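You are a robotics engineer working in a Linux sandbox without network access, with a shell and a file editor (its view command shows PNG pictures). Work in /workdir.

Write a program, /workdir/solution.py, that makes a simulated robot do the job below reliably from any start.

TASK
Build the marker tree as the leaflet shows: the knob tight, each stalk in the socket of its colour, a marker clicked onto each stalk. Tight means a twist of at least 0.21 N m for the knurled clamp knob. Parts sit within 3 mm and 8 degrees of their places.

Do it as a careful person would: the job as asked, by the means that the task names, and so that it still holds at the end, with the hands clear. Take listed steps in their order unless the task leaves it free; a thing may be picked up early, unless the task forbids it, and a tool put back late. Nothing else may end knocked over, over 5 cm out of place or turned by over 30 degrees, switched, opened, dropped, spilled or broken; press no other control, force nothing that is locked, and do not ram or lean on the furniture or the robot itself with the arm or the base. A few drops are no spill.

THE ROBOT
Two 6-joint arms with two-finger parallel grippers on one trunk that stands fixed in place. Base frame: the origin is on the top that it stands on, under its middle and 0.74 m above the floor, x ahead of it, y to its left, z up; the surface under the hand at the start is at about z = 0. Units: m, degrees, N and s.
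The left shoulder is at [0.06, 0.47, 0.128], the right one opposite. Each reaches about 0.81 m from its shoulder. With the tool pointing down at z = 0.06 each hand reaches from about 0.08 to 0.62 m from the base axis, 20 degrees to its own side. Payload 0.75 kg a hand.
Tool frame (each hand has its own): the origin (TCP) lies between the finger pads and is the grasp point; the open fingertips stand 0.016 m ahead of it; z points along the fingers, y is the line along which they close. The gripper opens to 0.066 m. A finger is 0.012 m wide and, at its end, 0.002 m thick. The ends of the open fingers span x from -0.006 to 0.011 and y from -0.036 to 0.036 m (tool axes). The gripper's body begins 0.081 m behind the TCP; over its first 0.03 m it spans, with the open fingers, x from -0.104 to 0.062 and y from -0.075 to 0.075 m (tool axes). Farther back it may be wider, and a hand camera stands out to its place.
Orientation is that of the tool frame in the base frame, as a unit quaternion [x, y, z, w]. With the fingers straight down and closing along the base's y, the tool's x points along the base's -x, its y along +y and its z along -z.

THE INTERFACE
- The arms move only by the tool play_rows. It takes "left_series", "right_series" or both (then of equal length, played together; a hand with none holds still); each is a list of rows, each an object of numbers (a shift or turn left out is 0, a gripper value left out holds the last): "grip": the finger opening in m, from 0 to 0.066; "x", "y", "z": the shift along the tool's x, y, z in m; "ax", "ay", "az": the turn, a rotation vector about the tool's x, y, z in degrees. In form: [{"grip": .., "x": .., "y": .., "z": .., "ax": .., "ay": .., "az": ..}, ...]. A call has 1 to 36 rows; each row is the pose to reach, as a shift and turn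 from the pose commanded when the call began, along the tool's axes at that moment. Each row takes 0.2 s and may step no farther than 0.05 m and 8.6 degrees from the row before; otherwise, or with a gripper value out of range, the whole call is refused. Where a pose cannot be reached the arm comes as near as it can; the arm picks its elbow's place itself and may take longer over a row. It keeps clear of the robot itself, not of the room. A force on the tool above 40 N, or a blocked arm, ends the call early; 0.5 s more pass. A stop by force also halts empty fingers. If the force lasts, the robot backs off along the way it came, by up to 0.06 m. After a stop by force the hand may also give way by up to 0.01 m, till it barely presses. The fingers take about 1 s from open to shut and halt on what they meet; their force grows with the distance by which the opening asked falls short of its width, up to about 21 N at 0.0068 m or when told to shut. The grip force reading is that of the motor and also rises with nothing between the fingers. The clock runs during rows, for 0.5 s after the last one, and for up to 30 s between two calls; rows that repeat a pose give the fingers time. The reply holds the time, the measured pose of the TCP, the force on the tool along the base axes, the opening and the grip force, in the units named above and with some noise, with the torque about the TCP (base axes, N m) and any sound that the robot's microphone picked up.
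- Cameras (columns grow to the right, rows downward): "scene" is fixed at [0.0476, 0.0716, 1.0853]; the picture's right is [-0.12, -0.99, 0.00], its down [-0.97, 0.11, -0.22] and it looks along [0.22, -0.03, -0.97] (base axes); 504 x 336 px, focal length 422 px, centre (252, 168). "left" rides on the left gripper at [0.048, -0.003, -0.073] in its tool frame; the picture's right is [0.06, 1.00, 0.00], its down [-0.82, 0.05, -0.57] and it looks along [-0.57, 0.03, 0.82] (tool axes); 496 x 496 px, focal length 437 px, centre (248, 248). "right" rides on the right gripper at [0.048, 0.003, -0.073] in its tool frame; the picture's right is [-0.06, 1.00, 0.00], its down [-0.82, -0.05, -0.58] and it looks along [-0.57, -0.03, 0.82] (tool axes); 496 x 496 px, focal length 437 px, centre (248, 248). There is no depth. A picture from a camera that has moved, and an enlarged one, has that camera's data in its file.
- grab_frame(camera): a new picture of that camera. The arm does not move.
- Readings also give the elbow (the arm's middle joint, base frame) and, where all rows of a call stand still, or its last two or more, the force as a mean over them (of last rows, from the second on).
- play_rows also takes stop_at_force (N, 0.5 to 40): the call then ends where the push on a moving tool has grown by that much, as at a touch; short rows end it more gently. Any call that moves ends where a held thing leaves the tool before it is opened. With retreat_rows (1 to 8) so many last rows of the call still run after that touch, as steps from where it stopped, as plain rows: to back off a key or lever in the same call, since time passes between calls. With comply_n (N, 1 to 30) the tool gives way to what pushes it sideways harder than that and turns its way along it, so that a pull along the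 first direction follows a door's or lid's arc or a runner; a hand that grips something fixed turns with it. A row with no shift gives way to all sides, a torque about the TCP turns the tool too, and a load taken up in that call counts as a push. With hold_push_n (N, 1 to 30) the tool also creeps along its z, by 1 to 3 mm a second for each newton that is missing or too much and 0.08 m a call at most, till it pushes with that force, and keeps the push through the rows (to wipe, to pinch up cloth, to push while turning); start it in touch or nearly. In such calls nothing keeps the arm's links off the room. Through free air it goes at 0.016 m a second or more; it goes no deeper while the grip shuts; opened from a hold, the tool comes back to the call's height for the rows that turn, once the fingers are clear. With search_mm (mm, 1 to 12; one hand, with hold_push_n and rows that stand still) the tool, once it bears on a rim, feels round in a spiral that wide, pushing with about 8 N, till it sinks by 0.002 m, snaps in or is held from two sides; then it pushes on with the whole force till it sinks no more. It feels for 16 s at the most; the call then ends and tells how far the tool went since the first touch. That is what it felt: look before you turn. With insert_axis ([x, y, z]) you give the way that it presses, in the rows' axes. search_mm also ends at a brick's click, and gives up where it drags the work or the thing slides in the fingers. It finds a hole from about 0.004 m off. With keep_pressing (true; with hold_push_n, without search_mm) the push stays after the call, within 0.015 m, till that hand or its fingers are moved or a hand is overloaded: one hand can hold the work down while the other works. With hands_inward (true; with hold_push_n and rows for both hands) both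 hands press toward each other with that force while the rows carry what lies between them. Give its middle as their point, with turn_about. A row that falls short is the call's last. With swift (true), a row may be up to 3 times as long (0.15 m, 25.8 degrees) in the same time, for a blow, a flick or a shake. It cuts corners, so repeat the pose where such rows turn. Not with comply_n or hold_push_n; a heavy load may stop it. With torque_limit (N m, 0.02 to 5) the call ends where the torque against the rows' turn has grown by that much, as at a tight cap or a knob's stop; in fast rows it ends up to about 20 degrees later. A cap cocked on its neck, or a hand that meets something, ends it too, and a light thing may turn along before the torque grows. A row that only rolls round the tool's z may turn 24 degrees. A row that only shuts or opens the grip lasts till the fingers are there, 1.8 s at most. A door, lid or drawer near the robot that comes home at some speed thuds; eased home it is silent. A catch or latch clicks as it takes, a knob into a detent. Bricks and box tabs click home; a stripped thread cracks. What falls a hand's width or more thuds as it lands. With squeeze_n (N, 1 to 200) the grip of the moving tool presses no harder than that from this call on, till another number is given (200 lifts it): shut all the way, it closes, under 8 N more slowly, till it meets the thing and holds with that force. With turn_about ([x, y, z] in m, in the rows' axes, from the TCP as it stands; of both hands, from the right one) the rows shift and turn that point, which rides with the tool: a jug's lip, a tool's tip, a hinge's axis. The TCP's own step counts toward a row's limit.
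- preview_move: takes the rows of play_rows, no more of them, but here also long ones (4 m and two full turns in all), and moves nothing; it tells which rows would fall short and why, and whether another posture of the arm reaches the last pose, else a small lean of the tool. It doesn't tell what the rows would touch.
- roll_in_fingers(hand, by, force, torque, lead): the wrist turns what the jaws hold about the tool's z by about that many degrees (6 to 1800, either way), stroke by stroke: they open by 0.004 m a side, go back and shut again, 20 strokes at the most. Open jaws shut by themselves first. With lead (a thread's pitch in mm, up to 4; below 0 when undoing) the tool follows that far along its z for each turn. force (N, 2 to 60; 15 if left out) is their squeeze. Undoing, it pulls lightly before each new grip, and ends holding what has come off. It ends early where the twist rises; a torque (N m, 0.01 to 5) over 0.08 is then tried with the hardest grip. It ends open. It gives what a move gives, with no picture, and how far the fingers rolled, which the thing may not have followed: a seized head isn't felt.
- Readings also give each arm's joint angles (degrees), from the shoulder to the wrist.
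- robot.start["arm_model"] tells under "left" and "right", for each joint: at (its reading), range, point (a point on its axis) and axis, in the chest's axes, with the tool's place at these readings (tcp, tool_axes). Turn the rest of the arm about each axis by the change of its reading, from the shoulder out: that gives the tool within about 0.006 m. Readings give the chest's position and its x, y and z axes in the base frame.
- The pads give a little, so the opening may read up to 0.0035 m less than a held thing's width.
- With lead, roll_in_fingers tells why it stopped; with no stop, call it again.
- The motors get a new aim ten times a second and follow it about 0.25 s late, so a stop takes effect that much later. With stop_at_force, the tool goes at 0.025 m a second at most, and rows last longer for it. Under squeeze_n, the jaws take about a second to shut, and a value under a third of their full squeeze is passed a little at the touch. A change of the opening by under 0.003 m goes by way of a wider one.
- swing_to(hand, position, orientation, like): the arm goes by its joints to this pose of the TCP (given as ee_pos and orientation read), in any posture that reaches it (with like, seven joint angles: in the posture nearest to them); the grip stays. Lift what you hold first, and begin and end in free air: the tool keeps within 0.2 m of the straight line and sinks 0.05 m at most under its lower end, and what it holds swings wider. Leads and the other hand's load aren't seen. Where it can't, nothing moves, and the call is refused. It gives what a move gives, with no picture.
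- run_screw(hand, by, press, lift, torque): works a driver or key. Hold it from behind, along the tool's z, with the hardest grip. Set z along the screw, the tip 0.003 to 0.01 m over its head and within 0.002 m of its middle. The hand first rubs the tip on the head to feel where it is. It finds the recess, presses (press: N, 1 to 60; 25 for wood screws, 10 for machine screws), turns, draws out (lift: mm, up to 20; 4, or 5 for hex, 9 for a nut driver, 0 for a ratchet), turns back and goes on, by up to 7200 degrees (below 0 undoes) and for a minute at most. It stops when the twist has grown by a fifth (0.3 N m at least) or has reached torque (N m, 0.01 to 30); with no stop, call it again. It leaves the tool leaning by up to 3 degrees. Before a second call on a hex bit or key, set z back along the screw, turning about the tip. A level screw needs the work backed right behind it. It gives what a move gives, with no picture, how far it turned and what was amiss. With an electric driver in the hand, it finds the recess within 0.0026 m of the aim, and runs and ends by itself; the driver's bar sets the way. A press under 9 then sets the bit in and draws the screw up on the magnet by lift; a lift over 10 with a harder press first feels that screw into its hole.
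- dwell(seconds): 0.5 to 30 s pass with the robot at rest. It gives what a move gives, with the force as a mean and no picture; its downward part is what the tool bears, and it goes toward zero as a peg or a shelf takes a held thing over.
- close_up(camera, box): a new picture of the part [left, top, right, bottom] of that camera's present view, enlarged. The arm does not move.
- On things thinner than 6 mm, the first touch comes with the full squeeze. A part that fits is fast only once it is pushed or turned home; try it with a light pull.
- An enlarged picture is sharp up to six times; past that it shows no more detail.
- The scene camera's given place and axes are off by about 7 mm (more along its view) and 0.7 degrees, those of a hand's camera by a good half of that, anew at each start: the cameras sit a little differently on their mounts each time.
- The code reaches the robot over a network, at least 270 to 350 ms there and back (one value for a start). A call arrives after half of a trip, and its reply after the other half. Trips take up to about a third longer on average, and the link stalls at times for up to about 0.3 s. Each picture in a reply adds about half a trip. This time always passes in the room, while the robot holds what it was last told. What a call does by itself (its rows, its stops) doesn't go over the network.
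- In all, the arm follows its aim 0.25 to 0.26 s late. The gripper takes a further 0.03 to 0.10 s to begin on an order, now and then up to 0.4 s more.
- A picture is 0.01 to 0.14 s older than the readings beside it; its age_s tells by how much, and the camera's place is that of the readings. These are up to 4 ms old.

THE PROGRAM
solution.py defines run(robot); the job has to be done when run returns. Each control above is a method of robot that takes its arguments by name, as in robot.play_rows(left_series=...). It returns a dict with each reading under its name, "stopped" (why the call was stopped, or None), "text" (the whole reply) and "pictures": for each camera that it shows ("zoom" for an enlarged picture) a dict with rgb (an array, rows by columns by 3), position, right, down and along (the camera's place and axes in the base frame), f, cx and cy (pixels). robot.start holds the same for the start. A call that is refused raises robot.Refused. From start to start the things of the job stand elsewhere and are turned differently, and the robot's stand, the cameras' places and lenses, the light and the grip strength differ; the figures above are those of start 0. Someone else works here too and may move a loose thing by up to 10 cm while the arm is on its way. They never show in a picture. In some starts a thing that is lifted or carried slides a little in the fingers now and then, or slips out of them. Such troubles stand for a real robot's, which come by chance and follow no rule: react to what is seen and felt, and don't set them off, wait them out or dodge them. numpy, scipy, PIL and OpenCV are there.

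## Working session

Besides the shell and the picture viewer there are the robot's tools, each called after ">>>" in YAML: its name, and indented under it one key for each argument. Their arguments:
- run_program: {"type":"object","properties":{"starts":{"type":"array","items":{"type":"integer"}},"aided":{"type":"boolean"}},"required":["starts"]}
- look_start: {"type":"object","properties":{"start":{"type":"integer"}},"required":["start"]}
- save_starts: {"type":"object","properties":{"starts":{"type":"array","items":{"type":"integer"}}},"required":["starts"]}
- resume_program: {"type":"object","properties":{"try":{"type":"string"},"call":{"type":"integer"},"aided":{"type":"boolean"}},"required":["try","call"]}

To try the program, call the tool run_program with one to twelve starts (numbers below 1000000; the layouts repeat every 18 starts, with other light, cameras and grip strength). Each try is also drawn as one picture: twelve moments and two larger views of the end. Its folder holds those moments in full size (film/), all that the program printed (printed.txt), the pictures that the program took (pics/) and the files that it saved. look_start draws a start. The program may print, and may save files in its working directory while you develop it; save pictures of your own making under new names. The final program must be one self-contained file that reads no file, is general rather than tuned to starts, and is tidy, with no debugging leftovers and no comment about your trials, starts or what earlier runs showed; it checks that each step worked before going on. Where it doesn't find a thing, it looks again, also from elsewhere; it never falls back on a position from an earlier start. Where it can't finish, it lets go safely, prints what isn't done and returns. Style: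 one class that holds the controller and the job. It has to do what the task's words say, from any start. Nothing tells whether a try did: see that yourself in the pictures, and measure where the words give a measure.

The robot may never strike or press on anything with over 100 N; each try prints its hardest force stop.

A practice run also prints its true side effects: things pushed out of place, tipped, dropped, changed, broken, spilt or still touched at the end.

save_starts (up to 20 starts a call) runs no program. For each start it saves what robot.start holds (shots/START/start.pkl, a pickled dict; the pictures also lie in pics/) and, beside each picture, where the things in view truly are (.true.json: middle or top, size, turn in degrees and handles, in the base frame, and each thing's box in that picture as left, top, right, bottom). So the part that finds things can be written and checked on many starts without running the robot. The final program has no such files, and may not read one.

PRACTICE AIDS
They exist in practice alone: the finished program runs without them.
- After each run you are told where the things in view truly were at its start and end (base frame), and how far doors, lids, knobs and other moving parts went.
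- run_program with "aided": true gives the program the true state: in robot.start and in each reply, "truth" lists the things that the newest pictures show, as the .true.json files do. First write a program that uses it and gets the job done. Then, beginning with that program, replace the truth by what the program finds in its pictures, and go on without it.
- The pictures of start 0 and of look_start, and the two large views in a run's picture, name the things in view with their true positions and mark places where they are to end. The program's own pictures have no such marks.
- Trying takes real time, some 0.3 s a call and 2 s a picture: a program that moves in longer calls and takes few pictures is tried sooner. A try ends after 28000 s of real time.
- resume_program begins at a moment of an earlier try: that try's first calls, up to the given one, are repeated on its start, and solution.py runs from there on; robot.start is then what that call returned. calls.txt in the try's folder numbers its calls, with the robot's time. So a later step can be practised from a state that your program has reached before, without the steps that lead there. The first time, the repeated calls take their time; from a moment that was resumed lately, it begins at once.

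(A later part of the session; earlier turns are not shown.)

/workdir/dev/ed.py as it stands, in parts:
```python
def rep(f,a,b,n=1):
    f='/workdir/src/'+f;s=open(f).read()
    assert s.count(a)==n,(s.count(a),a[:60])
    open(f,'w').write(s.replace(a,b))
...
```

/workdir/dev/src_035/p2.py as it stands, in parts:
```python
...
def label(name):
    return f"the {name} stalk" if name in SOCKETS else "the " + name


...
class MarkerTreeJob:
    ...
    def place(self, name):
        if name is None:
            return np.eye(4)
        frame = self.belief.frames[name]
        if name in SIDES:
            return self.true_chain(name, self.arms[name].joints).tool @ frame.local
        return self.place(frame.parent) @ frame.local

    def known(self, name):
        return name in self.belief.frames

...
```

```bash
cd /workdir; cat src/p3.py src/p9.py
```

```text
    # --------------------------------------------------------------------------------------- moving

    def ask(self, control, **arguments):
        try:
            reply = getattr(self.robot, control)(**arguments)
        except self.robot.Refused as refusal:
            for arm in self.arms.values():
                arm.aim = None
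            raise RuntimeError(f"a call was refused: {refusal}") from refusal
        if "left_ee_pos" in reply:
            self.read(reply)
        self.caught |= "snap" in str(reply.get("heard"))
        return reply

    def aim_for(self, side, joints, heading):
        """The joint angles to ask for, so that sag and friction leave the arm at these when it comes from heading."""
        load = weight_torques(linkage(side, joints))
        sag, friction = self.arms[side].lag + (SAG + SAG_PER_NM * load, FRICTION + FRICTION_PER_NM * abs(load))
        return joints - sag + heading * friction

    def regain_aim(self, side):
        """Gives the arm a known aim where it stands, since rows are counted from the aim."""
        arm = self.arms[side]
        arm.aim, arm.heading = self.aim_for(side, arm.joints, 0), 0
        pose = linkage(side, arm.aim).tool
        self.ask("swing_to", hand=side, position=(pose[:3, 3] / 1000).tolist(),
                 orientation=Rotation.from_matrix(pose[:3, :3]).as_quat().tolist())

    def play(self, side, aims, **options):
        """Plays rows through these joint aims; False if a torque limit ended them."""
        arm = self.arms[side]
        for first in range(0, len(aims), 36):
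            batch = aims[first:first + 36]
            rows = rows_between(linkage(side, arm.aim).tool, [linkage(side, aim).tool for aim in batch])
            stopped = self.ask("play_rows", **{side + "_series": rows}, **options)["stopped"]
            arm.aim = None if stopped else batch[-1]
            if stopped and "torque grew" in stopped:
                return False
            if stopped:
                raise RuntimeError("the arm was " + stopped)
        return True

    def aims_along(self, side, waypoints, pace):
        """Aims that lead from here through joint waypoints, and the way each joint moves last."""
        aims, start, heading = [], self.arms[side].joints, np.zeros(6)
        for end in waypoints:
            travel, before = end - start, heading
            heading = np.where(abs(travel) > 0.02, np.sign(travel), heading)
            chains = [linkage(side, start + share * travel) for share in (0, 0.5, 1)]
            count = int(max(max(norm(point_speeds(chain.twists, chain.tool[:3, 3]) @ travel) / pace,
                                norm(np.degrees(chain.twists[3:]) @ travel) / 7) for chain in chains)) + 1
            aims += [self.aim_for(side, start + travel * i / count, heading)
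                     for i in range(int((heading == before).all()), count + 1)]
            start = end
        return aims, heading

    def follow(self, side, waypoints, pace=40, free=True, ease=True):
        """Moves through joint waypoints by at most pace a row, and learns from how a free move ends.

        With ease, the aim ends in the middle of the joints' friction; without, ready to go on the same way."""
        arm, goal = self.arms[side], waypoints[-1]
        if arm.aim is None:
            self.regain_aim(side)
        aims, heading = self.aims_along(side, waypoints, pace)
        unwinding = list(np.linspace(arm.aim, aims[0], int(max(abs(aims[0] - arm.aim)) / 2.5) + 2)[1:-1])
        self.play(side, unwinding + aims + (aims[-1:] * 2 + [self.aim_for(side, goal, 0)] if ease else []))
        arm.heading = 0 if ease else heading
        if free:
            miss = np.clip(arm.joints - goal, -0.5, 0.5) * abs(heading)
            arm.lag += 0.2 * np.array([miss, -miss * heading])

    def readings_for(self, side, pose):
        """The joint readings at which the TCP truly has this pose; None out of reach."""
        joints = joints_for(side, pose @ inv(self.belief.frames[side].local))
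        if joints is None:
            return None
        joints = joints - self.joint_errors(side, joints)
        return joints if (joints > LOWEST).all() and (joints < HIGHEST).all() else None

    def line_to(self, side, pose, spacing=8):
        start = self.place(side)
        motion = between(start, pose)
        count = int(norm(motion[:3]) / spacing) + 1
        waypoints = [self.readings_for(side, start @ pose_of(motion * (i + 1) / count)) for i in range(count)]
        if any(joints is None for joints in waypoints):
            raise RuntimeError("a straight move leads out of reach")
        return waypoints

    def glide(self, side, pose, pace=12, free=True, ease=True):
        self.follow(side, self.line_to(side, pose, max(pace - 1, 4)), pace, free, ease)

    def nudge(self, side, travel, rows=1):
        """Moves the aim on by these joint angles, and across the friction of the joints that turn back."""
        arm = self.arms[side]
        heading = np.where(travel != 0, np.sign(travel), arm.heading)
        start = arm.aim + 0.8 * (self.aim_for(side, arm.joints, heading) - self.aim_for(side, arm.joints, arm.heading))
        arm.heading = heading
        self.play(side, [start + travel * (i + 1) / rows for i in range(rows)])

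    def is_held_up(self, side):
        """Whether the aim has run farther ahead of the hand than the joints' friction accounts for."""
        arm = self.arms[side]
        unloaded = self.aim_for(side, arm.joints, arm.heading)
        return norm(between(linkage(side, arm.aim).tool, linkage(side, unloaded).tool)[:3]) > 11

    def steer(self, side, pose, point=(0, 0, 0)):
        """One short move that brings a point of the tool towards its place at this pose.

        The wrist moves most finely and does most; joints that would move very little or turn back stay out of it."""
        arm, now = self.arms[side], self.place(side)
        motion, scale = apart(now, pose, point), np.array([0.1, 0.1, 0.4, 0.6, 0.6, 0.6])
        slopes = motions(self.true_chain(side, arm.joints), carry(now, point)) / scale[:, None]
        used = np.ones(6, bool)
        for least in (0.5, 1, 0):
            equations = np.vstack([slopes * used, np.eye(6) / 4])
            travel = np.linalg.lstsq(equations, np.r_[motion / scale, np.zeros(6)], rcond=None)[0]
            used &= abs(travel) >= least * FINEST_STEPS * (1 + (travel * arm.heading < 0))
        self.nudge(side, 0.9 * travel * used, int(max(norm(motion[:3]), norm(motion[3:])) / 2.5) + 1)

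    def advance(self, side, motion, pace=2.5):
        """Moves the aim on by a shift of the tool along the base's axes."""
        chain = self.true_chain(side, self.arms[side].joints)
        travel = np.linalg.solve(motions(chain, chain.tool[:3, 3]), np.r_[motion, 0, 0, 0])
        self.nudge(side, travel * (abs(travel) > 0.01 * norm(motion)), int(norm(motion) / pace) + 1)

    def roll(self, side, angle, pace=23, hold=0, **options):
        """Rolls the hand about its own axis, clockwise when it points down; False if a torque limit ended it."""
        arm, count = self.arms[side], int(abs(angle) / pace) + 1
        travel = -SIDES[side] * angle * np.eye(6)[5]
        aims = [arm.aim + travel * min(i + 1, count) / count for i in range(count + hold)]
        through = self.play(side, aims, **options)
        if not through:
            self.regain_aim(side)
        return through

    def back_off(self, side, motion):
        """Moves the hand along this shift, or as much of it as is within reach."""
        for share in (1, 0.6, 0.3):
            pose = shift(*share * motion) @ self.place(side)
            joints = self.readings_for(side, pose)
            if joints is not None and joints[2] > 12:
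                return self.glide(side, pose, free=False)

    def set_fingers(self, side, opening):
        self.ask("play_rows", **{side + "_series": [{"grip": opening / 1000}] * 2})

    # ------------------------------------------------------------------------------------- planning

    def obstacles(self, side, without=None, other_joints=PARKED):
        """Rows of (point, radius) over everything that this arm must not touch."""
        skins = [carry(self.place(name), skin) for name, skin in SKINS.items()
                 if self.known(name) and name not in (without, self.arms[side].held)]
        points = np.vstack(skins + [FIXTURES])
        share = np.linspace(0, 0.7, 30)[:, None]
        pole = np.hstack([80 * Z + share * (self.place("scene")[:3, 3] - 80 * Z), 24 + 70 * share])
        limbs = limb_points(linkage(other_side(side), other_joints), 6)
        return np.vstack([np.c_[points, np.ones(len(points))], pole, np.c_[limbs, np.linspace(50, 130, len(limbs))]])

    def clearance(self, side, joints, hand, obstacles, load=None):
        """The least distance of hand, forearm and load (its pose in the hand) from the table and the obstacles."""
        chain = self.true_chain(side, joints)
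        tool, limbs = chain.tool @ self.belief.frames[side].local, limb_points(chain, 3)
        near = obstacles[norm(obstacles[:, :3] - carry(tool, (0, 0, -70)), axis=1) < 210 + obstacles[:, 3]]
        checks = [(tool, hand, near), (tool, HAND_BODY[:-1], np.c_[limbs, np.full(len(limbs), 28)]),
                  (chain.links[3], FOREARM, obstacles[obstacles[:, 2] > 160])]
        if load is not None:
            checks.append((tool @ load, MODELS[self.arms[side].held], near))
        heights = [carry(tool, solid.corners)[:, 2].min() - near[:, 2].min(initial=0) for solid in hand]
        gaps = [min(heights[:len(HAND_BODY)]), 3 * min(heights) + 12]
        for pose, solids, spheres in checks:
            local = carry(inv(pose), spheres[:, :3])
            gaps += [np.min(gap(solid, local) - spheres[:, 3], initial=99) for solid in solids]
        return min(gaps)

    def strain(self, side, pose, hand, obstacles, room=3.5):
        """How awkward a pose of the TCP is; infinite if it is out of reach or touches something."""
        joints = self.readings_for(side, pose)
        if joints is None or joints[2] < 24 or joints[4] < 16 or max(abs(joints[3::2])) > 160:
            return np.inf
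        spare = self.clearance(side, joints, hand, obstacles) - room
        if spare < 0:
            return np.inf
        return (max(0, 1 - spare / 15) ** 2 * 3 + max(0, 3 - joints[2] / 20) ** 2 + max(0, 3 - joints[4] / 15) ** 2
                + (joints[3] / 60) ** 2 + (joints[5] / 150) ** 2)

    def blind(self):
        """Whether something tall may stand where nothing is believed to be."""
        return not all(self.known(name) for name in ("foot", *self.seated_on("rack")))

    def travel(self, side, goal):
        """Takes the arm to these joint readings, as low as the things on the way allow."""
        arm = self.arms[side]
        hand = HAND_BODY + finger_room(arm.opening)
        obstacles = self.obstacles(side, other_joints=self.arms[other_side(side)].joints)
        load = self.belief.frames[arm.held].local if arm.held else None
        start = arm.joints

        def raised(joints, angle):
            return np.r_[joints[0], max(joints[1] - angle, -80), joints[2:]]

        def room(joints):
            return self.clearance(side, joints, hand, obstacles, load)

        def tightest(route):
            least = np.inf
            for begin, end in zip([start] + route, route):
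                count = int(max(abs(end - begin) / (2, 2, 2, 5, 5, 5))) + 1
                for joints in np.linspace(begin, end, count + 1)[1:]:
                    allowed = min([20] + [near + max(abs(joints - rest)[:3]) / 2 - 2 for rest, near in ends])
                    least = min(least, room(joints) - allowed)
                    if least < -25:
                        return least
            return least

        ends = [(start, room(start)), (goal, room(goal))]
        heights = [linkage(side, joints).tool[2, 3] for joints in (start, goal)]
        routes = [] if self.blind() else [[goal]]
        for detour in ([], [np.r_[(start[0] + goal[0]) / 2, PARKED[1:]]], [READY]):
            for level in (260, 330, 430) if self.blind() else (60, 110, 170, 240, 330, 430):
                first, last = (raised(joints, np.degrees(max(level - height, 0) / reach_of(side, joints)))
                               for joints, height in zip((start, goal), heights))
                routes.append([first, *detour, last, goal])
        tried = []
        for route in routes:
            tried.append((tightest(route), route))
            if tried[-1][0] >= 0:
                break
        margin, route = max(tried, key=lambda entry: entry[0])
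        if margin < -12:
            raise RuntimeError("there is no clear way for the arm")
        self.follow(side, route)

    def go_to(self, side, pose):
        joints = self.readings_for(side, pose)
        if joints is None:
            raise RuntimeError("a pose is out of reach")
        self.travel(side, joints)

    def park(self, side):
        if max(abs(self.arms[side].joints - PARKED)) > 5:
            self.travel(side, PARKED)

    def viewpoint(self, side, target, distance, wish):
        """A free pose from which the hand's camera sees a point, as near to the wished attitude as may be."""
        hand, obstacles = HAND_BODY + finger_room(FULL_OPENING), self.obstacles(side)
        mount = camera_mount(side)
        sight = carry(mount, distance * unit(Z - 0.17 * Y))
        tall = {name: (self.place(name), MODELS[name]) for name in ("leaflet", *SOCKETS) if self.known(name)}
        best = (np.inf, None)
        for heading, tilt in itertools.product(range(0, 360, 20), (-20, 0, 20, 40)):
            pose = shift(*target) @ pointing_down(heading, tilt) @ shift(*-sight)
            cost = (norm(between(wish, pose)[3:]) / 25) ** 2
            if cost < best[0]:
                eye = (pose @ mount)[:3, 3]
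                hidden = cast(tall, eye, unit(target - eye)[None]).depth[0] < distance - 25
                best = min(best, (cost + 30 * hidden + self.strain(side, pose, hand, obstacles, 25), pose),
                           key=lambda entry: entry[0])
        return best[1]

    def within_reach(self, side, pose):
        joints = self.readings_for(side, pose)
        return joints is not None and joints[2] > 19

    def grip_cost(self, side, pose, hand, obstacles):
        """How awkward it is to come to a grip and lift from it; one that has just failed costs more."""
        if not (self.within_reach(side, pose @ shift(z=-45)) and self.within_reach(side, shift(z=LIFT) @ pose)):
            return np.inf
        failures = sum(other == side and norm(between(pose, missed)) < 25 for other, missed in self.missed_grips)
        return self.strain(side, pose, hand, obstacles) + 2 * failures

    def plan(self, name, goals, upright=False):
        """The easiest way to take a part and bring it to one of the goals, given as (cost, pose)."""
        hand = HAND_BODY + finger_room(opening_for(name))
        best, here = SimpleNamespace(cost=np.inf, name=name), self.place(name)
        for side in SIDES:
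            around, ahead = self.obstacles(side), self.obstacles(side, name)
            for extra, grips in grip_choices(name, here, upright):
                if extra < best.cost:
                    cost, grip = cheapest((self.grip_cost(side, here @ grip, hand, around), grip) for grip in grips)
                    if extra + cost < best.cost:
                        cost += extra + self.best_goal(side, grip, goals, hand, ahead)[0]
                        if cost < best.cost:
                            best = SimpleNamespace(cost=cost, name=name, side=side, grip=grip)
        return best

    def best_goal(self, side, grip, goals, hand, obstacles, held=False):
        """The easiest of the goals for a part in this grip; once it is held, narrower margins have to do."""
        room, hover = (0.5, HOVER - 10) if held else (3.5, HOVER)
        return cheapest((extra + self.strain(side, shift(z=4) @ goal @ grip, hand, obstacles, room), goal)
                        for extra, goal in goals
                        if extra < np.inf and self.within_reach(side, shift(z=hover) @ goal @ grip))


def run(robot):
    MarkerTreeJob(robot).run()
```

```bash
cd /workdir; export PYTHONPATH=$PYTHONPATH:/workdir/dev; python3 - <<'E'
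from ed import rep
rep('p2.py','''            return np.eye(4)
        frame = self.belief.frames[name]
''','''            return np.eye(4)
        if not self.known(name):
            raise RuntimeError(f"the place of {label(name)} is no longer known")
        frame = self.belief.frames[name]
''')
E
cat dev/tail.py | head -90; cat dev/jall.py; dev/build.sh jall
```

```text
# ---- development wrapper
import base64, zlib, pickle, time, os, sys, traceback
np.set_printoptions(precision=1,suppress=True,linewidth=200)
class Dev(MarkerTreeJob):
    def __init__(s,robot):
        s.out=open('dev.txt','w');s.log=[('start',{},robot.start)];s.n=0;s.npic=0;s.moves=[];s.view=None;s.t0=time.time()
        if STATES:
            key=[k for k in STATES if k is None or abs(k-robot.start['t'])<.06][0];vars(s).update(pickle.loads(zlib.decompress(base64.b64decode(STATES[key]))));s.robot=robot;s.reply=robot.start
            if 'left_ee_pos' in robot.start: s.read(robot.start)
            s.table_view=None
            if not hasattr(s,'lenses'): s.lenses={c:SimpleNamespace(focal=437,centre=np.array([248,248]),size=np.array([496,496])) for c in SIDES}
        else: super().__init__(robot)
    def say(s,*a): print('[%d t%.0f r%.0f]'%(s.n,s.reply['t'],time.time()-s.t0),*a,file=s.out,flush=True)
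    def flush(s):
        if s.view is not None:
            v=s.view;s.view=None;k=2 if v.size[0]<600 else 1
            im=cv2.resize(np.clip(v.rgb,0,255).astype(np.uint8),None,fx=k,fy=k,interpolation=cv2.INTER_CUBIC).copy()
            for name in s.bodies(v):
                if name=='leaflet' and k==2: continue
                e=s.edges(v,name)
                if not len(e.pixels): continue
                m,f=find_edges(v,e,e.pixels,2.5)
                for a,ok,b in zip(e.pixels,f&(abs(m)<1.2),e.bounding):
                    cv2.circle(im,(int((a[0]*k-.5)*16),int((a[1]*k-.5)*16)),18,(0,255,0) if ok else (255,0,255) if b else (0,160,255),-1,cv2.LINE_AA,4)
            cv2.imwrite('o%03d.jpg'%v.n,im[...,::-1],[1,85])
    def ask(s,control,**kw):
        s.flush();r=super().ask(control,**kw);s.n+=1;s.log.append((control,kw,r))
        x=[l for l in r['text'].split('\n') if not l.startswith(('left_','right_','chest','t:','left joints','right joints'))]
        if control not in('grab_frame','close_up') and (any(x) or r.get('stopped')): s.say(control,r.get('stopped') or '',' | '.join(x)[:400])
        return r
    def resting_places(s,n):
        if s.table_view is None: s.overview()
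        return super().resting_places(n)
    def keep(s,v): v.n=s.n;s.view=v;return v
    def picture(s,c):
        v=s.keep(super().picture(c))
        if c in SIDES: v.state=s.state();pickle.dump(v.state,open('s%03d.pkl'%s.n,'wb'))
        return v
    def enlarged(s,*a): return s.keep(super().enlarged(*a))
    def overview(s): return s.keep(super().overview())
    def state(s): return copy.deepcopy({k:v for k,v in vars(s).items() if k not in('robot','out','log','n','npic','moves','view','t0','reply','table_view')})
    def mark(s,tag): s.say('MARK',tag);pickle.dump(s.state(),open('m_%s.pkl'%tag.replace(' ','_'),'wb'))
    def load(s,f): vars(s).update(pickle.load(open(f,'rb')));s.read(s.robot.start)
    def support(s,v,n): s.sup=super().support(v,n);return s.sup
    def fit(s,*a): s.chi=super().fit(*a);return s.chi
    def see(s,v,n,*a,**k):
        rel=lambda:(inv(s.place(v.camera))@s.place(n))
        s.sup=s.chi=-1;a0=rel();r=super().see(v,n,*a,**k)
        if r is not None: s.say('  see',v.camera[0],n,r,'sup %.2f chi %.0f'%(s.sup,s.chi),between(a0,rel()),s.place(n)[:3,3])
        return r
    def find(s,v,n,*a,**k):
        r=super().find(v,n,*a,**k);s.say('  find',v.camera[0],n,r,*((s.place(n)[:3,3],'tilt %.0f'%angle_between(s.place(n)[:3,2],Z),'sup %.2f'%s.support(v,n)) if r else ()));return r
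    def steer(s,side,pose,point=(0,0,0)):
        m=apart(s.place(side),pose,point);super().steer(side,pose,point);s.say('steer',m,'->',apart(s.place(side),pose,point))
    def follow(s,side,w,pace=40,free=True,ease=True):
        a=s.arms[side];q0=a.joints;lag=a.lag.copy();super().follow(side,w,pace,free,ease)
        s.moves.append((side,q0,w[-2] if len(w)>1 else q0,w[-1],a.joints,lag,free,pace))
        s.say('move',side[0],len(w),'q',w[-1],'err',np.array2string(a.joints-w[-1],precision=2),linkage(side,a.joints).tool[:3,3]-linkage(side,w[-1]).tool[:3,3])
    def tr(s,*names):
        s.say('TRUTH',*[f"{t['name'][-6:]} {np.array(t['centre'])*1000} y{t['yaw']} t{t['tilt']};" for t in s.reply.get('truth',[]) if not names or any(n in t['name'] for n in names)])
    def mount(s,step):
        s.say('STEP',step.title);s.mark('%03d'%s.n)
        try: super().mount(step)
        except RuntimeError as e: s.say('FAIL',e);raise
    def tighten(s):
        s.say('STEP tighten');s.mark('%03d'%s.n)
        try: super().tighten()
        except RuntimeError as e: s.say('FAIL',e);raise
    def inspect(s): s.say('STEP inspect');s.mark('%03d'%s.n);super().inspect()
    def grasp(s,p):
        s.say('PLAN',p.name,p.side,'%.1f'%p.cost,'tilt %.0f'%angle_between(-p.grip[:3,2],Z),s.place(p.name)[:3,3]);super().grasp(p);s.say('GRASP open %.1f'%s.arms[p.side].opening,between(s.place(p.side),s.place(p.name)@p.grip))
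    def rehearse(s,q):
        r=super().rehearse(q);s.say('REHEARSE',q,' '.join('%s:%.1f'%(p.name[:3],p.cost) for _,p in r));return r
    def line_up(s,side,parent,seat,*a):
        r=super().line_up(side,parent,seat,*a);s.say('LINED',r,apart(s.place(parent)@seat,s.place(s.arms[side].held)),'open %.1f'%s.arms[side].opening,'lead %.1f'%s.lead(side));return r
    def lead(s,side):
        a=s.arms[side];return norm(between(linkage(side,a.aim).tool,linkage(side,s.aim_for(side,a.joints,a.heading)).tool)[:3])
    def lower(s,side,parent,seat,*a):
        super().lower(side,parent,seat,*a);s.say('LOWERED',apart(s.place(parent)@seat,s.place(s.arms[side].held)),'open %.1f'%s.arms[side].opening,s.reply[side+'_force'])
    def advance(s,side,m,*a):
        p=s.place(side)[:3,3];super().advance(side,m,*a);s.say('advance',m[2],s.place(side)[:3,3]-p,s.reply[side+'_force'])
    def roll(s,side,*a,**k):
        r=super().roll(side,*a,**k);s.say('roll',a,r,'q6 %.1f'%s.arms[side].joints[5],'twist %.2f'%s.twist(side),'open %.1f'%s.arms[side].opening,s.place(side)[:3,3]);return r
    def check_seat(s,side,name,step,seat,*a):
        try: super().check_seat(side,name,step,seat,*a)
        finally: s.say('SEAT',name,s.over_seat(name,step.parent,seat) if s.known(name) else None)
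    def report(s):
        for side in SIDES: s.say(side,'offsets',s.belief.errors[s.slots[side+' offsets']],'sag',np.array2string(s.belief.errors[s.slots[side+' sag']],precision=2),'cam',s.belief.errors[s.slots[side+' camera']],'lag',np.array2string(s.arms[side].lag.ravel(),precision=2))
        s.say(*[f'{n}:{s.place(n)[:3,3]}' for n in MODELS if s.known(n)])
def job(d):
    d.run()
```

>>> run_program:
  starts: [224,225,226,227,228,229,230,231,232,233,234,235]

```text
start 224: the program ran to its end; ended at 895 s after 396 calls; force stops 0; side effects: none; picture: runs/036_start224/film.png
truly, at the start (base frame, m): marker foot middle [0.183, -0.059, 0.038], turned 48.0 degrees; marker cross middle [0.177, 0.216, 0.011], turned -125.0 degrees; thick washer middle [0.419, 0.182, 0.005], turned 97.0 degrees; marker stalk middle [0.317, -0.249, 0.07], turned -87.0 degrees; marker stalk middle [0.325, -0.405, 0.06], turned -87.0 degrees; knurled clamp knob middle [0.416, -0.143, 0.008], turned 173.0 degrees; reflecting marker middle [0.463, -0.252, 0.016], turned 73.0 degrees; reflecting marker middle [0.13, -0.314, 0.016], turned 130.0 degrees; reflecting marker middle [0.319, -0.146, 0.016], turned 149.0 degrees; reflecting marker middle [0.199, -0.28, 0.016], turned -161.0 degrees; marker rack middle [0.289, -0.329, 0.01], turned -87.0 degrees; pencil middle [0.645, 0.375, 0.004], turned -78.0 degrees; tape measure middle [0.625, -0.575, 0.033], turned -70.0 degrees
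truly, at the end (base frame, m): marker foot middle [0.181, -0.062, 0.038], turned 47.0 degrees; marker cross middle [0.189, -0.064, 0.061], turned -43.0 degrees; thick washer middle [0.182, -0.062, 0.064], turned 55.0 degrees; marker stalk middle [0.243, -0.121, 0.089], turned 61.0 degrees; marker stalk middle [0.129, -0.013, 0.109], turned 32.0 degrees; marker stalk middle [0.146, -0.1, 0.099], turned 47.0 degrees; knurled clamp knob middle [0.181, -0.062, 0.077], turned 150.0 degrees; reflecting marker middle [0.243, -0.121, 0.133], turned 134.0 degrees; reflecting marker middle [0.129, -0.013, 0.173], turned 132.0 degrees; reflecting marker middle [0.146, -0.1, 0.153], turned 135.0 degrees; reflecting marker middle [0.223, -0.019, 0.193], turned -85.0 degrees; marker rack middle [0.288, -0.328, 0.01], turned -87.0 degrees
The knob holds a twist of 0.35 N m.
The marker tree is built.

start 225: the program ran to its end; ended at 1244 s after 599 calls; force stops 0; side effects: none; picture: runs/036_start225/film.png
truly, at the start (base frame, m): marker foot middle [0.298, 0.161, 0.038], turned 106.0 degrees; marker cross middle [0.184, 0.333, 0.011], turned -2.0 degrees; thick washer middle [0.167, 0.163, 0.005], turned -87.0 degrees; marker stalk middle [0.227, -0.146, 0.04], turned -75.0 degrees; marker stalk middle [0.2, -0.046, 0.07], turned -75.0 degrees; marker stalk middle [0.24, -0.197, 0.06], turned -75.0 degrees; marker stalk middle [0.214, -0.096, 0.05], turned -75.0 degrees; knurled clamp knob middle [0.304, -0.17, 0.008], turned -78.0 degrees; reflecting marker middle [0.295, 0.057, 0.016], turned -88.0 degrees; reflecting marker middle [0.452, -0.243, 0.016], turned -42.0 degrees; reflecting marker middle [0.267, -0.275, 0.016], turned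 66.0 degrees; reflecting marker middle [0.22, -0.269, 0.016], turned -90.0 degrees; leaflet middle [0.518, 0.072, 0.133], turned -91.0 degrees; marker rack middle [0.189, -0.129, 0.01], turned -75.0 degrees; tape measure middle [0.575, -0.425, 0.033], turned -70.0 degrees
truly, at the end (base frame, m): marker foot middle [0.295, 0.165, 0.038], turned 102.0 degrees; marker cross middle [0.29, 0.16, 0.061], turned -167.0 degrees; thick washer middle [0.296, 0.166, 0.064], turned -109.0 degrees; marker stalk middle [0.213, 0.146, 0.089], turned 133.0 degrees; marker stalk middle [0.309, 0.106, 0.119], turned -49.0 degrees; marker stalk middle [0.366, 0.18, 0.109], turned -10.0 degrees; marker stalk middle [0.284, 0.216, 0.099], turned -93.0 degrees; knurled clamp knob middle [0.295, 0.165, 0.077], turned -118.0 degrees; reflecting marker middle [0.284, 0.216, 0.153], turned -151.0 degrees; reflecting marker middle [0.366, 0.18, 0.173], turned 0.0 degrees; reflecting marker middle [0.213, 0.146, 0.133], turned -176.0 degrees; reflecting marker middle [0.309, 0.106, 0.193], turned 148.0 degrees; front plate middle [0.285, -0.91, 0.019], turned -90.0 degrees; plate rest middle [0.285, -0.91, 0.007], turned -90.0 degrees; tape measure middle [0.575, -0.425, 0.033], turned -70.0 degrees; masking tape middle [0.585, -0.68, 0.013], turned -90.0 degrees
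The knob holds a twist of 0.33 N m.
Trouble with the yellow stalk in its socket: the yellow stalk has to be taken anew.
Trouble with the yellow stalk in its socket: the yellow stalk did not go home.
The marker tree is built.

start 226: the program ran to its end; ended at 973 s after 441 calls; force stops 0; side effects: none; picture: runs/036_start226/film.png
truly, at the start (base frame, m): marker foot middle [0.184, 0.005, 0.038], turned 23.0 degrees; marker cross middle [0.312, 0.273, 0.011], turned -86.0 degrees; thick washer middle [0.328, 0.015, 0.005], turned -44.0 degrees; marker stalk middle [0.327, -0.267, 0.04], turned -82.0 degrees; marker stalk middle [0.312, -0.164, 0.07], turned -82.0 degrees; marker stalk middle [0.334, -0.319, 0.06], turned -82.0 degrees; marker stalk middle [0.319, -0.216, 0.05], turned -82.0 degrees; knurled clamp knob middle [0.384, 0.033, 0.008], turned -153.0 degrees; reflecting marker middle [0.152, -0.32, 0.016], turned 53.0 degrees; reflecting marker middle [0.316, 0.077, 0.016], turned 57.0 degrees; reflecting marker middle [0.15, -0.135, 0.016], turned -155.0 degrees; reflecting marker middle [0.399, -0.065, 0.016], turned -25.0 degrees; marker rack middle [0.291, -0.246, 0.01], turned -82.0 degrees; leaflet middle [0.603, 0.039, 0.133], turned -91.0 degrees; tape measure middle [0.625, -0.475, 0.033], turned -70.0 degrees
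truly, at the end (base frame, m): marker foot middle [0.184, 0.007, 0.038], turned 23.0 degrees; marker cross middle [0.19, 0.002, 0.061], turned -70.0 degrees; thick washer middle [0.184, 0.007, 0.064], turned -17.0 degrees; marker stalk middle [0.213, -0.073, 0.089], turned -85.0 degrees; marker stalk middle [0.241, 0.027, 0.119], turned -65.0 degrees; marker stalk middle [0.16, 0.075, 0.109], turned -11.0 degrees; marker stalk middle [0.135, -0.01, 0.099], turned 62.0 degrees; knurled clamp knob middle [0.184, 0.007, 0.077], turned 130.0 degrees; reflecting marker middle [0.16, 0.075, 0.173], turned 57.0 degrees; reflecting marker middle [0.213, -0.073, 0.133], turned 77.0 degrees; reflecting marker middle [0.241, 0.027, 0.193], turned -89.0 degrees; reflecting marker middle [0.135, -0.01, 0.153], turned 39.0 degrees; marker rack middle [0.289, -0.247, 0.01], turned -82.0 degrees
The knob holds a twist of 0.34 N m.
Trouble with the green stalk in its socket: the green stalk did not go home.
The marker tree is built.

start 227: the program ran to its end; ended at 908 s after 403 calls; force stops 0; side effects: none; picture: runs/036_start227/film.png
truly, at the start (base frame, m): marker foot middle [0.239, 0.048, 0.038], turned 85.0 degrees; marker cross middle [0.22, 0.333, 0.011], turned -19.0 degrees; thick washer middle [0.243, 0.145, 0.005], turned 13.0 degrees; marker stalk middle [0.261, -0.231, 0.04], turned -80.0 degrees; marker stalk middle [0.243, -0.129, 0.07], turned -80.0 degrees; marker stalk middle [0.27, -0.282, 0.06], turned -80.0 degrees; marker stalk middle [0.252, -0.18, 0.05], turned -80.0 degrees; knurled clamp knob middle [0.434, 0.108, 0.008], turned 139.0 degrees; reflecting marker middle [0.374, 0.06, 0.016], turned 33.0 degrees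; reflecting marker middle [0.286, 0.206, 0.016], turned -139.0 degrees; reflecting marker middle [0.47, -0.145, 0.016], turned 172.0 degrees; reflecting marker middle [0.357, -0.115, 0.016], turned 91.0 degrees; marker rack middle [0.224, -0.211, 0.01], turned -80.0 degrees; leaflet middle [0.587, 0.142, 0.133], turned -96.0 degrees
truly, at the end (base frame, m): marker foot middle [0.238, 0.051, 0.038], turned 86.0 degrees; marker cross middle [0.231, 0.048, 0.061], turned 177.0 degrees; thick washer middle [0.238, 0.051, 0.064], turned 43.0 degrees; marker stalk middle [0.154, 0.056, 0.089], turned -78.0 degrees; marker stalk middle [0.235, -0.009, 0.119], turned -63.0 degrees; marker stalk middle [0.31, 0.047, 0.109], turned -33.0 degrees; marker stalk middle [0.241, 0.103, 0.099], turned -93.0 degrees; knurled clamp knob middle [0.238, 0.051, 0.077], turned 37.0 degrees; reflecting marker middle [0.31, 0.047, 0.173], turned 89.0 degrees; reflecting marker middle [0.241, 0.103, 0.153], turned 158.0 degrees; reflecting marker middle [0.154, 0.056, 0.133], turned -116.0 degrees; reflecting marker middle [0.235, -0.009, 0.193], turned 58.0 degrees; front plate middle [0.335, -0.91, 0.019], turned -90.0 degrees; plate rest middle [0.335, -0.91, 0.007], turned -90.0 degrees
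The knob holds a twist of 0.42 N m.
The marker tree is built.

start 228: the program ran to its end; ended at 1114 s after 521 calls; force stops 0; side effects: none; picture: runs/036_start228/film.png
truly, at the start (base frame, m): marker foot middle [0.269, 0.167, 0.038], turned -104.0 degrees; marker cross middle [0.258, 0.382, 0.011], turned 110.0 degrees; thick washer middle [0.387, 0.225, 0.005], turned -131.0 degrees; marker stalk middle [0.273, -0.206, 0.04], turned -90.0 degrees; marker stalk middle [0.273, -0.102, 0.07], turned -90.0 degrees; marker stalk middle [0.273, -0.258, 0.06], turned -90.0 degrees; marker stalk middle [0.273, -0.154, 0.05], turned -90.0 degrees; knurled clamp knob middle [0.105, -0.155, 0.008], turned -129.0 degrees; reflecting marker middle [0.341, -0.043, 0.016], turned 104.0 degrees; reflecting marker middle [0.334, -0.243, 0.016], turned -69.0 degrees; reflecting marker middle [0.31, 0.028, 0.016], turned 123.0 degrees; reflecting marker middle [0.338, -0.127, 0.016], turned 133.0 degrees; leaflet middle [0.535, 0.043, 0.133], turned -88.0 degrees; marker rack middle [0.24, -0.18, 0.01], turned -90.0 degrees
truly, at the end (base frame, m): marker foot middle [0.267, 0.17, 0.038], turned -104.0 degrees; marker cross middle [0.265, 0.177, 0.061], turned 78.0 degrees; thick washer middle [0.268, 0.169, 0.064], turned 125.0 degrees; marker stalk middle [0.285, 0.253, 0.089], turned 3.0 degrees; marker stalk middle [0.209, 0.182, 0.119], turned -87.0 degrees; marker stalk middle [0.252, 0.099, 0.109], turned -12.0 degrees; marker stalk middle [0.318, 0.159, 0.099], turned 171.0 degrees; knurled clamp knob middle [0.267, 0.17, 0.077], turned -164.0 degrees; reflecting marker middle [0.285, 0.253, 0.133], turned 139.0 degrees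; reflecting marker middle [0.209, 0.182, 0.193], turned -171.0 degrees; reflecting marker middle [0.318, 0.159, 0.153], turned 155.0 degrees; reflecting marker middle [0.252, 0.099, 0.173], turned -150.0 degrees; front plate middle [0.285, -0.91, 0.019], turned -90.0 degrees; plate rest middle [0.285, -0.91, 0.007], turned -90.0 degrees; tape measure middle [0.575, -0.425, 0.033], turned -70.0 degrees; pencil middle [0.595, 0.525, 0.004], turned -78.0 degrees
The knob holds a twist of 0.37 N m.
Trouble with the yellow stalk in its socket: the yellow stalk did not go home.
Trouble with the yellow stalk in its socket: the yellow stalk did not go home.
The marker tree is built.

start 229: the program ran to its end; ended at 1620 s after 694 calls; force stops 0; side effects: none; picture: runs/036_start229/film.png
truly, at the start (base frame, m): marker foot middle [0.199, 0.024, 0.038], turned 9.0 degrees; marker cross middle [0.248, 0.407, 0.011], turned -105.0 degrees; thick washer middle [0.329, 0.25, 0.005], turned 51.0 degrees; marker stalk middle [0.185, -0.224, 0.04], turned -91.0 degrees; marker stalk middle [0.186, -0.12, 0.07], turned -91.0 degrees; marker stalk middle [0.184, -0.276, 0.06], turned -91.0 degrees; marker stalk middle [0.185, -0.172, 0.05], turned -91.0 degrees; knurled clamp knob middle [0.309, 0.027, 0.008], turned 166.0 degrees; reflecting marker middle [0.302, -0.159, 0.016], turned -165.0 degrees; reflecting marker middle [0.4, -0.174, 0.016], turned 39.0 degrees; reflecting marker middle [0.22, -0.377, 0.016], turned -174.0 degrees; reflecting marker middle [0.353, -0.173, 0.016], turned -92.0 degrees; leaflet middle [0.541, 0.022, 0.133], turned -91.0 degrees; marker rack middle [0.152, -0.198, 0.01], turned -91.0 degrees; tape measure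 middle [0.575, -0.425, 0.033], turned -70.0 degrees
truly, at the end (base frame, m): marker foot middle [0.201, 0.128, 0.038], turned 6.0 degrees; marker cross middle [0.205, 0.121, 0.061], turned -84.0 degrees; thick washer middle [0.201, 0.128, 0.064], turned -79.0 degrees; marker stalk middle [0.21, 0.043, 0.089], turned -68.0 degrees; marker stalk middle [0.26, 0.134, 0.119], turned -84.0 degrees; marker stalk middle [0.193, 0.199, 0.109], turned -176.0 degrees; marker stalk middle [0.149, 0.122, 0.099], turned -127.0 degrees; knurled clamp knob middle [0.201, 0.128, 0.077], turned 109.0 degrees; reflecting marker middle [0.21, 0.043, 0.133], turned -84.0 degrees; reflecting marker middle [0.149, 0.122, 0.153], turned 121.0 degrees; reflecting marker middle [0.22, -0.377, 0.016], turned -174.0 degrees; reflecting marker middle [0.193, 0.199, 0.173], turned -100.0 degrees; marker rack middle [0.151, -0.199, 0.01], turned -91.0 degrees; tape measure middle [0.575, -0.425, 0.033], turned -70.0 degrees
Trouble with the cross on the foot: the foot is not where it was.
Trouble with the knob on the stud: the knob did not go home.
The knob holds a twist of 0.34 N m.
Trouble with the yellow stalk in its socket: the yellow stalk did not go home.
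Trouble with the yellow stalk in its socket: the yellow stalk did not go home.
Trouble with the yellow stalk in its socket: the yellow stalk did not go home.
Trouble with the yellow stalk in its socket: the yellow stalk did not go home.
Trouble with the yellow stalk in its socket: the yellow stalk did not go home.
Trouble with the yellow stalk in its socket: the yellow stalk did not go home.
Trouble with the yellow stalk in its socket: the yellow stalk has to be taken anew.
Trouble with a marker on the red stalk: the third marker rests otherwise than it seemed.
Trouble with a marker on the green stalk: the fingers missed the first marker.
Trouble with a marker on the green stalk: the fingers missed the first marker.
Trouble with a marker on the green stalk: the fingers missed the first marker.
Trouble with a marker on the green stalk: the fingers missed the first marker.
Trouble with a marker on the green stalk: the fingers missed the first marker.
Trouble with a marker on the green stalk: the fingers missed the first marker.
Trouble with a marker on the green stalk: the fingers missed the first marker.
Trouble with a marker on the green stalk: the fingers missed the first marker.
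Trouble with a marker on the green stalk: the fingers missed the first marker.
Trouble with a marker on the green stalk: the fingers missed the first marker.
Trouble with a marker on the green stalk: the fingers missed the first marker.
Trouble with a marker on the green stalk: the fingers missed the first marker.
Trouble with a marker on the green stalk: a call was refused: row 29 steps farther than a row can; nothing moved.
Trouble with a marker on the green stalk: a call was refused: it found no way there; nothing moved.
Trouble in withdrawing the right hand: a call was refused: it found no way there; nothing moved.
Not done: a marker on the green stalk.

start 230: the program ran to its end; ended at 1015 s after 454 calls; force stops 0; side effects: none; picture: runs/036_start230/film.png
truly, at the start (base frame, m): marker foot middle [0.236, -0.066, 0.038], turned -144.0 degrees; marker cross middle [0.305, 0.213, 0.011], turned -126.0 degrees; thick washer middle [0.351, -0.223, 0.005], turned -119.0 degrees; marker stalk middle [0.268, -0.329, 0.04], turned -78.0 degrees; marker stalk middle [0.246, -0.228, 0.07], turned -78.0 degrees; marker stalk middle [0.278, -0.38, 0.06], turned -78.0 degrees; marker stalk middle [0.257, -0.278, 0.05], turned -78.0 degrees; knurled clamp knob middle [0.46, -0.44, 0.008], turned 45.0 degrees; reflecting marker middle [0.468, -0.077, 0.016], turned 133.0 degrees; reflecting marker middle [0.421, 0.036, 0.016], turned 146.0 degrees; reflecting marker middle [0.466, -0.275, 0.016], turned 148.0 degrees; reflecting marker middle [0.405, -0.149, 0.016], turned -101.0 degrees; marker rack middle [0.231, -0.311, 0.01], turned -78.0 degrees; pencil middle [0.645, 0.425, 0.004], turned -78.0 degrees; tape measure middle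 [0.625, -0.525, 0.033], turned -70.0 degrees
truly, at the end (base frame, m): marker foot middle [0.235, -0.069, 0.038], turned -144.0 degrees; marker cross middle [0.242, -0.072, 0.061], turned -53.0 degrees; thick washer middle [0.235, -0.069, 0.064], turned -84.0 degrees; marker stalk middle [0.286, -0.137, 0.089], turned -84.0 degrees; marker stalk middle [0.284, -0.033, 0.119], turned -100.0 degrees; marker stalk middle [0.192, -0.012, 0.109], turned -65.0 degrees; marker stalk middle [0.194, -0.1, 0.099], turned 51.0 degrees; knurled clamp knob middle [0.235, -0.069, 0.077], turned 60.0 degrees; reflecting marker middle [0.284, -0.033, 0.193], turned 172.0 degrees; reflecting marker middle [0.192, -0.012, 0.173], turned 167.0 degrees; reflecting marker middle [0.286, -0.137, 0.133], turned -146.0 degrees; reflecting marker middle [0.194, -0.1, 0.153], turned -111.0 degrees; marker rack middle [0.233, -0.308, 0.01], turned -78.0 degrees
Trouble with the cross on the foot: the cross is not on its seat.
The knob holds a twist of 0.31 N m.
Trouble with a marker on the yellow stalk: the third marker rests otherwise than it seemed.
Trouble with a marker on the green stalk: the third marker rests otherwise than it seemed.
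The marker tree is built.

start 231: the program ran to its end; ended at 960 s after 427 calls; force stops 0; side effects: none; picture: runs/036_start231/film.png
truly, at the start (base frame, m): marker foot middle [0.236, 0.08, 0.038], turned -34.0 degrees; marker cross middle [0.425, 0.303, 0.011], turned -173.0 degrees; thick washer middle [0.284, -0.088, 0.005], turned 1.0 degrees; marker stalk middle [0.269, -0.255, 0.04], turned -70.0 degrees; marker stalk middle [0.233, -0.158, 0.07], turned -70.0 degrees; marker stalk middle [0.287, -0.304, 0.06], turned -70.0 degrees; marker stalk middle [0.251, -0.207, 0.05], turned -70.0 degrees; knurled clamp knob middle [0.361, 0.12, 0.008], turned 70.0 degrees; reflecting marker middle [0.387, -0.147, 0.016], turned 157.0 degrees; reflecting marker middle [0.139, -0.049, 0.016], turned 65.0 degrees; reflecting marker middle [0.409, -0.316, 0.016], turned -63.0 degrees; reflecting marker middle [0.368, -0.204, 0.016], turned 46.0 degrees; marker rack middle [0.23, -0.242, 0.01], turned -70.0 degrees; leaflet middle [0.583, -0.071, 0.133], turned -90.0 degrees
truly, at the end (base frame, m): marker foot middle [0.234, 0.084, 0.038], turned -38.0 degrees; marker cross middle [0.242, 0.082, 0.061], turned -38.0 degrees; thick washer middle [0.234, 0.083, 0.064], turned 43.0 degrees; marker stalk middle [0.302, 0.031, 0.089], turned -112.0 degrees; marker stalk middle [0.271, 0.13, 0.119], turned -39.0 degrees; marker stalk middle [0.178, 0.127, 0.109], turned 67.0 degrees; marker stalk middle [0.203, 0.042, 0.099], turned 52.0 degrees; knurled clamp knob middle [0.234, 0.084, 0.077], turned -47.0 degrees; reflecting marker middle [0.203, 0.042, 0.153], turned -121.0 degrees; reflecting marker middle [0.302, 0.031,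 0.133], turned 103.0 degrees; reflecting marker middle [0.178, 0.127, 0.173], turned -70.0 degrees; reflecting marker middle [0.271, 0.13, 0.193], turned -155.0 degrees; marker rack middle [0.23, -0.242, 0.01], turned -69.0 degrees
The knob holds a twist of 0.36 N m.
Trouble with the red stalk in its socket: the red stalk did not go home.
Trouble with a marker on the yellow stalk: the second marker is not where it was.
The marker tree is built.

start 232: the program ran to its end; ended at 1726 s after 711 calls; force stops 0; side effects: none; picture: runs/036_start232/film.png
truly, at the start (base frame, m): marker foot middle [0.304, 0.08, 0.038], turned 75.0 degrees; marker cross middle [0.203, 0.304, 0.011], turned 93.0 degrees; thick washer middle [0.387, -0.138, 0.005], turned -32.0 degrees; marker stalk middle [0.212, -0.196, 0.04], turned -90.0 degrees; marker stalk middle [0.212, -0.092, 0.07], turned -90.0 degrees; marker stalk middle [0.212, -0.248, 0.06], turned -90.0 degrees; marker stalk middle [0.212, -0.144, 0.05], turned -90.0 degrees; knurled clamp knob middle [0.289, -0.064, 0.008], turned 55.0 degrees; reflecting marker middle [0.142, 0.04, 0.016], turned 179.0 degrees; reflecting marker middle [0.375, -0.189, 0.016], turned 33.0 degrees; reflecting marker middle [0.072, 0.067, 0.016], turned 55.0 degrees; reflecting marker middle [0.143, -0.145, 0.022], turned -48.0 degrees; leaflet middle [0.53, 0.183, 0.133], turned -87.0 degrees; tape measure middle [0.575, -0.425, 0.033], turned -70.0 degrees; marker rack middle [0.18, -0.17, 0.01], turned -90.0 degrees
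truly, at the end (base frame, m): marker foot middle [0.301, 0.083, 0.038], turned 73.0 degrees; marker cross middle [0.303, 0.076, 0.061], turned -106.0 degrees; thick washer middle [0.301, 0.083, 0.064], turned -151.0 degrees; marker stalk middle [0.278, 0.001, 0.089], turned -90.0 degrees; marker stalk middle [0.359, 0.067, 0.119], turned -62.0 degrees; marker stalk middle [0.32, 0.152, 0.109], turned -54.0 degrees; marker stalk middle [0.251, 0.097, 0.099], turned -166.0 degrees; knurled clamp knob middle [0.301, 0.083, 0.077], turned 61.0 degrees; reflecting marker middle [0.278, 0.001, 0.133], turned 164.0 degrees; reflecting marker middle [0.359, 0.067, 0.193], turned -83.0 degrees; reflecting marker middle [0.32, 0.152, 0.173], turned 175.0 degrees; reflecting marker middle [0.251, 0.097, 0.153], turned -23.0 degrees; front plate middle [0.285, -0.91, 0.019], turned -90.0 degrees; plate rest middle [0.285, -0.91, 0.007], turned -90.0 degrees; tape measure middle [0.575, -0.425, 0.033], turned -70.0 degrees; pencil middle [0.595, 0.525, 0.004], turned -78.0 degrees
The knob holds a twist of 0.35 N m.
Trouble with the yellow stalk in its socket: the yellow stalk did not go home.
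Trouble with the blue stalk in its socket: the blue stalk is held up on its way down.
Trouble with the blue stalk in its socket: the blue stalk is held up on its way down.
Trouble with the blue stalk in its socket: the blue stalk is held up on its way down.
Trouble with the blue stalk in its socket: the blue stalk is held up on its way down.
Trouble with the blue stalk in its socket: the blue stalk is held up on its way down.
Trouble with the blue stalk in its socket: the blue stalk is held up on its way down.
Trouble with the blue stalk in its socket: the blue stalk has to be taken anew.
Trouble with the green stalk in its socket: there is no clear way for the arm.
Trouble with the green stalk in its socket: the fingers missed the green stalk.
Trouble with the green stalk in its socket: the fingers missed the green stalk.
Trouble with the green stalk in its socket: the fingers missed the green stalk.
Trouble with the green stalk in its socket: the fingers missed the green stalk.
Trouble with the green stalk in its socket: a call was refused: row 28 steps farther than a row can; nothing moved.
Trouble with the blue stalk in its socket: the blue stalk is not where it was.
Trouble with the green stalk in its socket: the green stalk is not where it was.
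Trouble with the green stalk in its socket: no hand can bring the green stalk to its seat.
Trouble with the blue stalk in its socket: the blue stalk is not where it was.
Trouble with a marker on the green stalk: the fourth marker did not go home.
The marker tree is built.

start 233: the program ran to its end; ended at 975 s after 436 calls; force stops 0; side effects: none; picture: runs/036_start233/film.png
truly, at the start (base frame, m): marker foot middle [0.316, -0.074, 0.038], turned 11.0 degrees; marker cross middle [0.122, 0.164, 0.011], turned 36.0 degrees; thick washer middle [0.455, -0.139, 0.005], turned -28.0 degrees; marker stalk middle [0.328, -0.308, 0.04], turned -91.0 degrees; marker stalk middle [0.331, -0.204, 0.07], turned -91.0 degrees; marker stalk middle [0.327, -0.36, 0.06], turned -91.0 degrees; marker stalk middle [0.329, -0.256, 0.05], turned -91.0 degrees; knurled clamp knob middle [0.443, 0.006, 0.008], turned -148.0 degrees; reflecting marker middle [0.457, -0.256, 0.016], turned 142.0 degrees; reflecting marker middle [0.404, -0.356, 0.016], turned 69.0 degrees; reflecting marker middle [0.194, -0.198, 0.016], turned -115.0 degrees; reflecting marker middle [0.129, -0.004, 0.016], turned 54.0 degrees; marker rack middle [0.296, -0.281, 0.01], turned -91.0 degrees; pencil middle [0.645, 0.425, 0.004], turned -78.0 degrees; tape measure middle [0.625, -0.525, 0.033], turned -70.0 degrees
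truly, at the end (base frame, m): marker foot middle [0.315, -0.076, 0.038], turned 11.0 degrees; marker cross middle [0.309, -0.081, 0.061], turned -170.0 degrees; thick washer middle [0.315, -0.076, 0.064], turned 8.0 degrees; marker stalk middle [0.231, -0.091, 0.089], turned -79.0 degrees; marker stalk middle [0.326, -0.135, 0.119], turned -126.0 degrees; marker stalk middle [0.386, -0.063, 0.109], turned -110.0 degrees; marker stalk middle [0.305, -0.025, 0.099], turned 25.0 degrees; knurled clamp knob middle [0.315, -0.076, 0.077], turned 92.0 degrees; reflecting marker middle [0.231, -0.091, 0.133], turned -149.0 degrees; reflecting marker middle [0.386, -0.063, 0.173], turned 34.0 degrees; reflecting marker middle [0.326, -0.135, 0.193], turned -59.0 degrees; reflecting marker middle [0.305, -0.025, 0.153], turned 124.0 degrees; marker rack middle [0.296, -0.281, 0.01], turned -91.0 degrees
The knob holds a twist of 0.38 N m.
The marker tree is built.

start 234: the program ran to its end; ended at 3847 s after 1149 calls; force stops 0; side effects: none; picture: runs/036_start234/film.png
truly, at the start (base frame, m): marker foot middle [0.244, -0.057, 0.038], turned 165.0 degrees; marker cross middle [0.182, 0.268, 0.011], turned 111.0 degrees; thick washer middle [0.368, -0.015, 0.005], turned 161.0 degrees; marker stalk middle [0.394, -0.346, 0.04], turned -64.0 degrees; marker stalk middle [0.35, -0.252, 0.07], turned -64.0 degrees; marker stalk middle [0.417, -0.393, 0.06], turned -64.0 degrees; marker stalk middle [0.372, -0.299, 0.05], turned -64.0 degrees; knurled clamp knob middle [0.399, 0.044, 0.008], turned 118.0 degrees; reflecting marker middle [0.268, -0.174, 0.016], turned 120.0 degrees; reflecting marker middle [0.329, -0.172, 0.016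], turned 153.0 degrees; reflecting marker middle [0.433, -0.114, 0.016], turned 125.0 degrees; reflecting marker middle [0.227, -0.249, 0.016], turned 24.0 degrees; marker rack middle [0.354, -0.336, 0.01], turned -64.0 degrees; pencil middle [0.645, 0.375, 0.004], turned -78.0 degrees
truly, at the end (base frame, m): marker foot middle [0.244, -0.056, 0.038], turned 161.0 degrees; marker cross middle [0.251, -0.055, 0.061], turned -19.0 degrees; marker stalk middle [0.324, -0.084, 0.089], turned 55.0 degrees; marker stalk middle [0.264, 0.0, 0.119], turned 56.0 degrees; marker stalk middle [0.226, -0.105, 0.099], turned 22.0 degrees; knurled clamp knob middle [0.244, -0.056, 0.077], turned 27.0 degrees; reflecting marker middle [0.176, -0.032, 0.173], turned 26.0 degrees; reflecting marker middle [0.324, -0.084, 0.133], turned 118.0 degrees; reflecting marker middle [0.354, -0.071, 0.016], turned -10.0 degrees; reflecting marker middle [0.226, -0.105, 0.153], turned 79.0 degrees; marker rack middle [0.354, -0.338, 0.01], turned -64.0 degrees
The knob holds a twist of 0.39 N m.
Trouble with a marker on the red stalk: the fourth marker is not where it was.
Trouble with a marker on the green stalk: the fourth marker is not where it was.
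Trouble with a marker on the green stalk: the fourth marker is nowhere to be seen.
Trouble with a marker on the green stalk: the fourth marker is not where it was.
Trouble with a marker on the green stalk: the fourth marker is nowhere to be seen.
Trouble with a marker on the green stalk: the fourth marker is not where it was.
Trouble with a marker on the green stalk: no hand can bring the fourth marker to its seat.
Trouble with a marker on the green stalk: the fourth marker is not where it was.
Trouble with a marker on the green stalk: the fourth marker is not where it was.
Trouble with a marker on the green stalk: the fourth marker is nowhere to be seen.
Not done: a marker on the green stalk.

start 235: the program ran to its end; ended at 1065 s after 480 calls; force stops 0; side effects: none; picture: runs/036_start235/film.png
truly, at the start (base frame, m): marker foot middle [0.306, 0.05, 0.038], turned -103.0 degrees; marker cross middle [0.39, 0.297, 0.011], turned 112.0 degrees; thick washer middle [0.449, 0.0, 0.005], turned 20.0 degrees; marker stalk middle [0.246, -0.282, 0.04], turned -97.0 degrees; marker stalk middle [0.258, -0.179, 0.07], turned -97.0 degrees; marker stalk middle [0.239, -0.334, 0.06], turned -97.0 degrees; marker stalk middle [0.252, -0.23, 0.05], turned -97.0 degrees; knurled clamp knob middle [0.45, -0.073, 0.008], turned -137.0 degrees; reflecting marker middle [0.133, 0.045, 0.016], turned 27.0 degrees; reflecting marker middle [0.335, -0.105, 0.016], turned -134.0 degrees; reflecting marker middle [0.164, -0.029, 0.016], turned 55.0 degrees; reflecting marker middle [0.324, -0.28, 0.016], turned 81.0 degrees; marker rack middle [0.216, -0.252, 0.01], turned -97.0 degrees; tape measure middle [0.625, -0.475, 0.033], turned -70.0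 degrees; leaflet middle [0.616, 0.045, 0.133], turned -88.0 degrees
truly, at the end (base frame, m): marker foot middle [0.306, 0.055, 0.038], turned -111.0 degrees; marker cross middle [0.298, 0.054, 0.061], turned 160.0 degrees; thick washer middle [0.306, 0.055, 0.064], turned 35.0 degrees; marker stalk middle [0.226, 0.084, 0.089], turned 71.0 degrees; marker stalk middle [0.286, -0.001, 0.119], turned -20.0 degrees; marker stalk middle [0.374, 0.031, 0.109], turned -125.0 degrees; marker stalk middle [0.323, 0.104, 0.099], turned -140.0 degrees; knurled clamp knob middle [0.306, 0.055, 0.077], turned -179.0 degrees; reflecting marker middle [0.323, 0.104, 0.153], turned 66.0 degrees; reflecting marker middle [0.374, 0.031, 0.173], turned -77.0 degrees; reflecting marker middle [0.226, 0.084, 0.133], turned 79.0 degrees; reflecting marker middle [0.286, -0.001, 0.193], turned 60.0 degrees; marker rack middle [0.217, -0.25, 0.01], turned -97.0 degrees
The knob holds a twist of 0.32 N m.
The marker tree is built.
```

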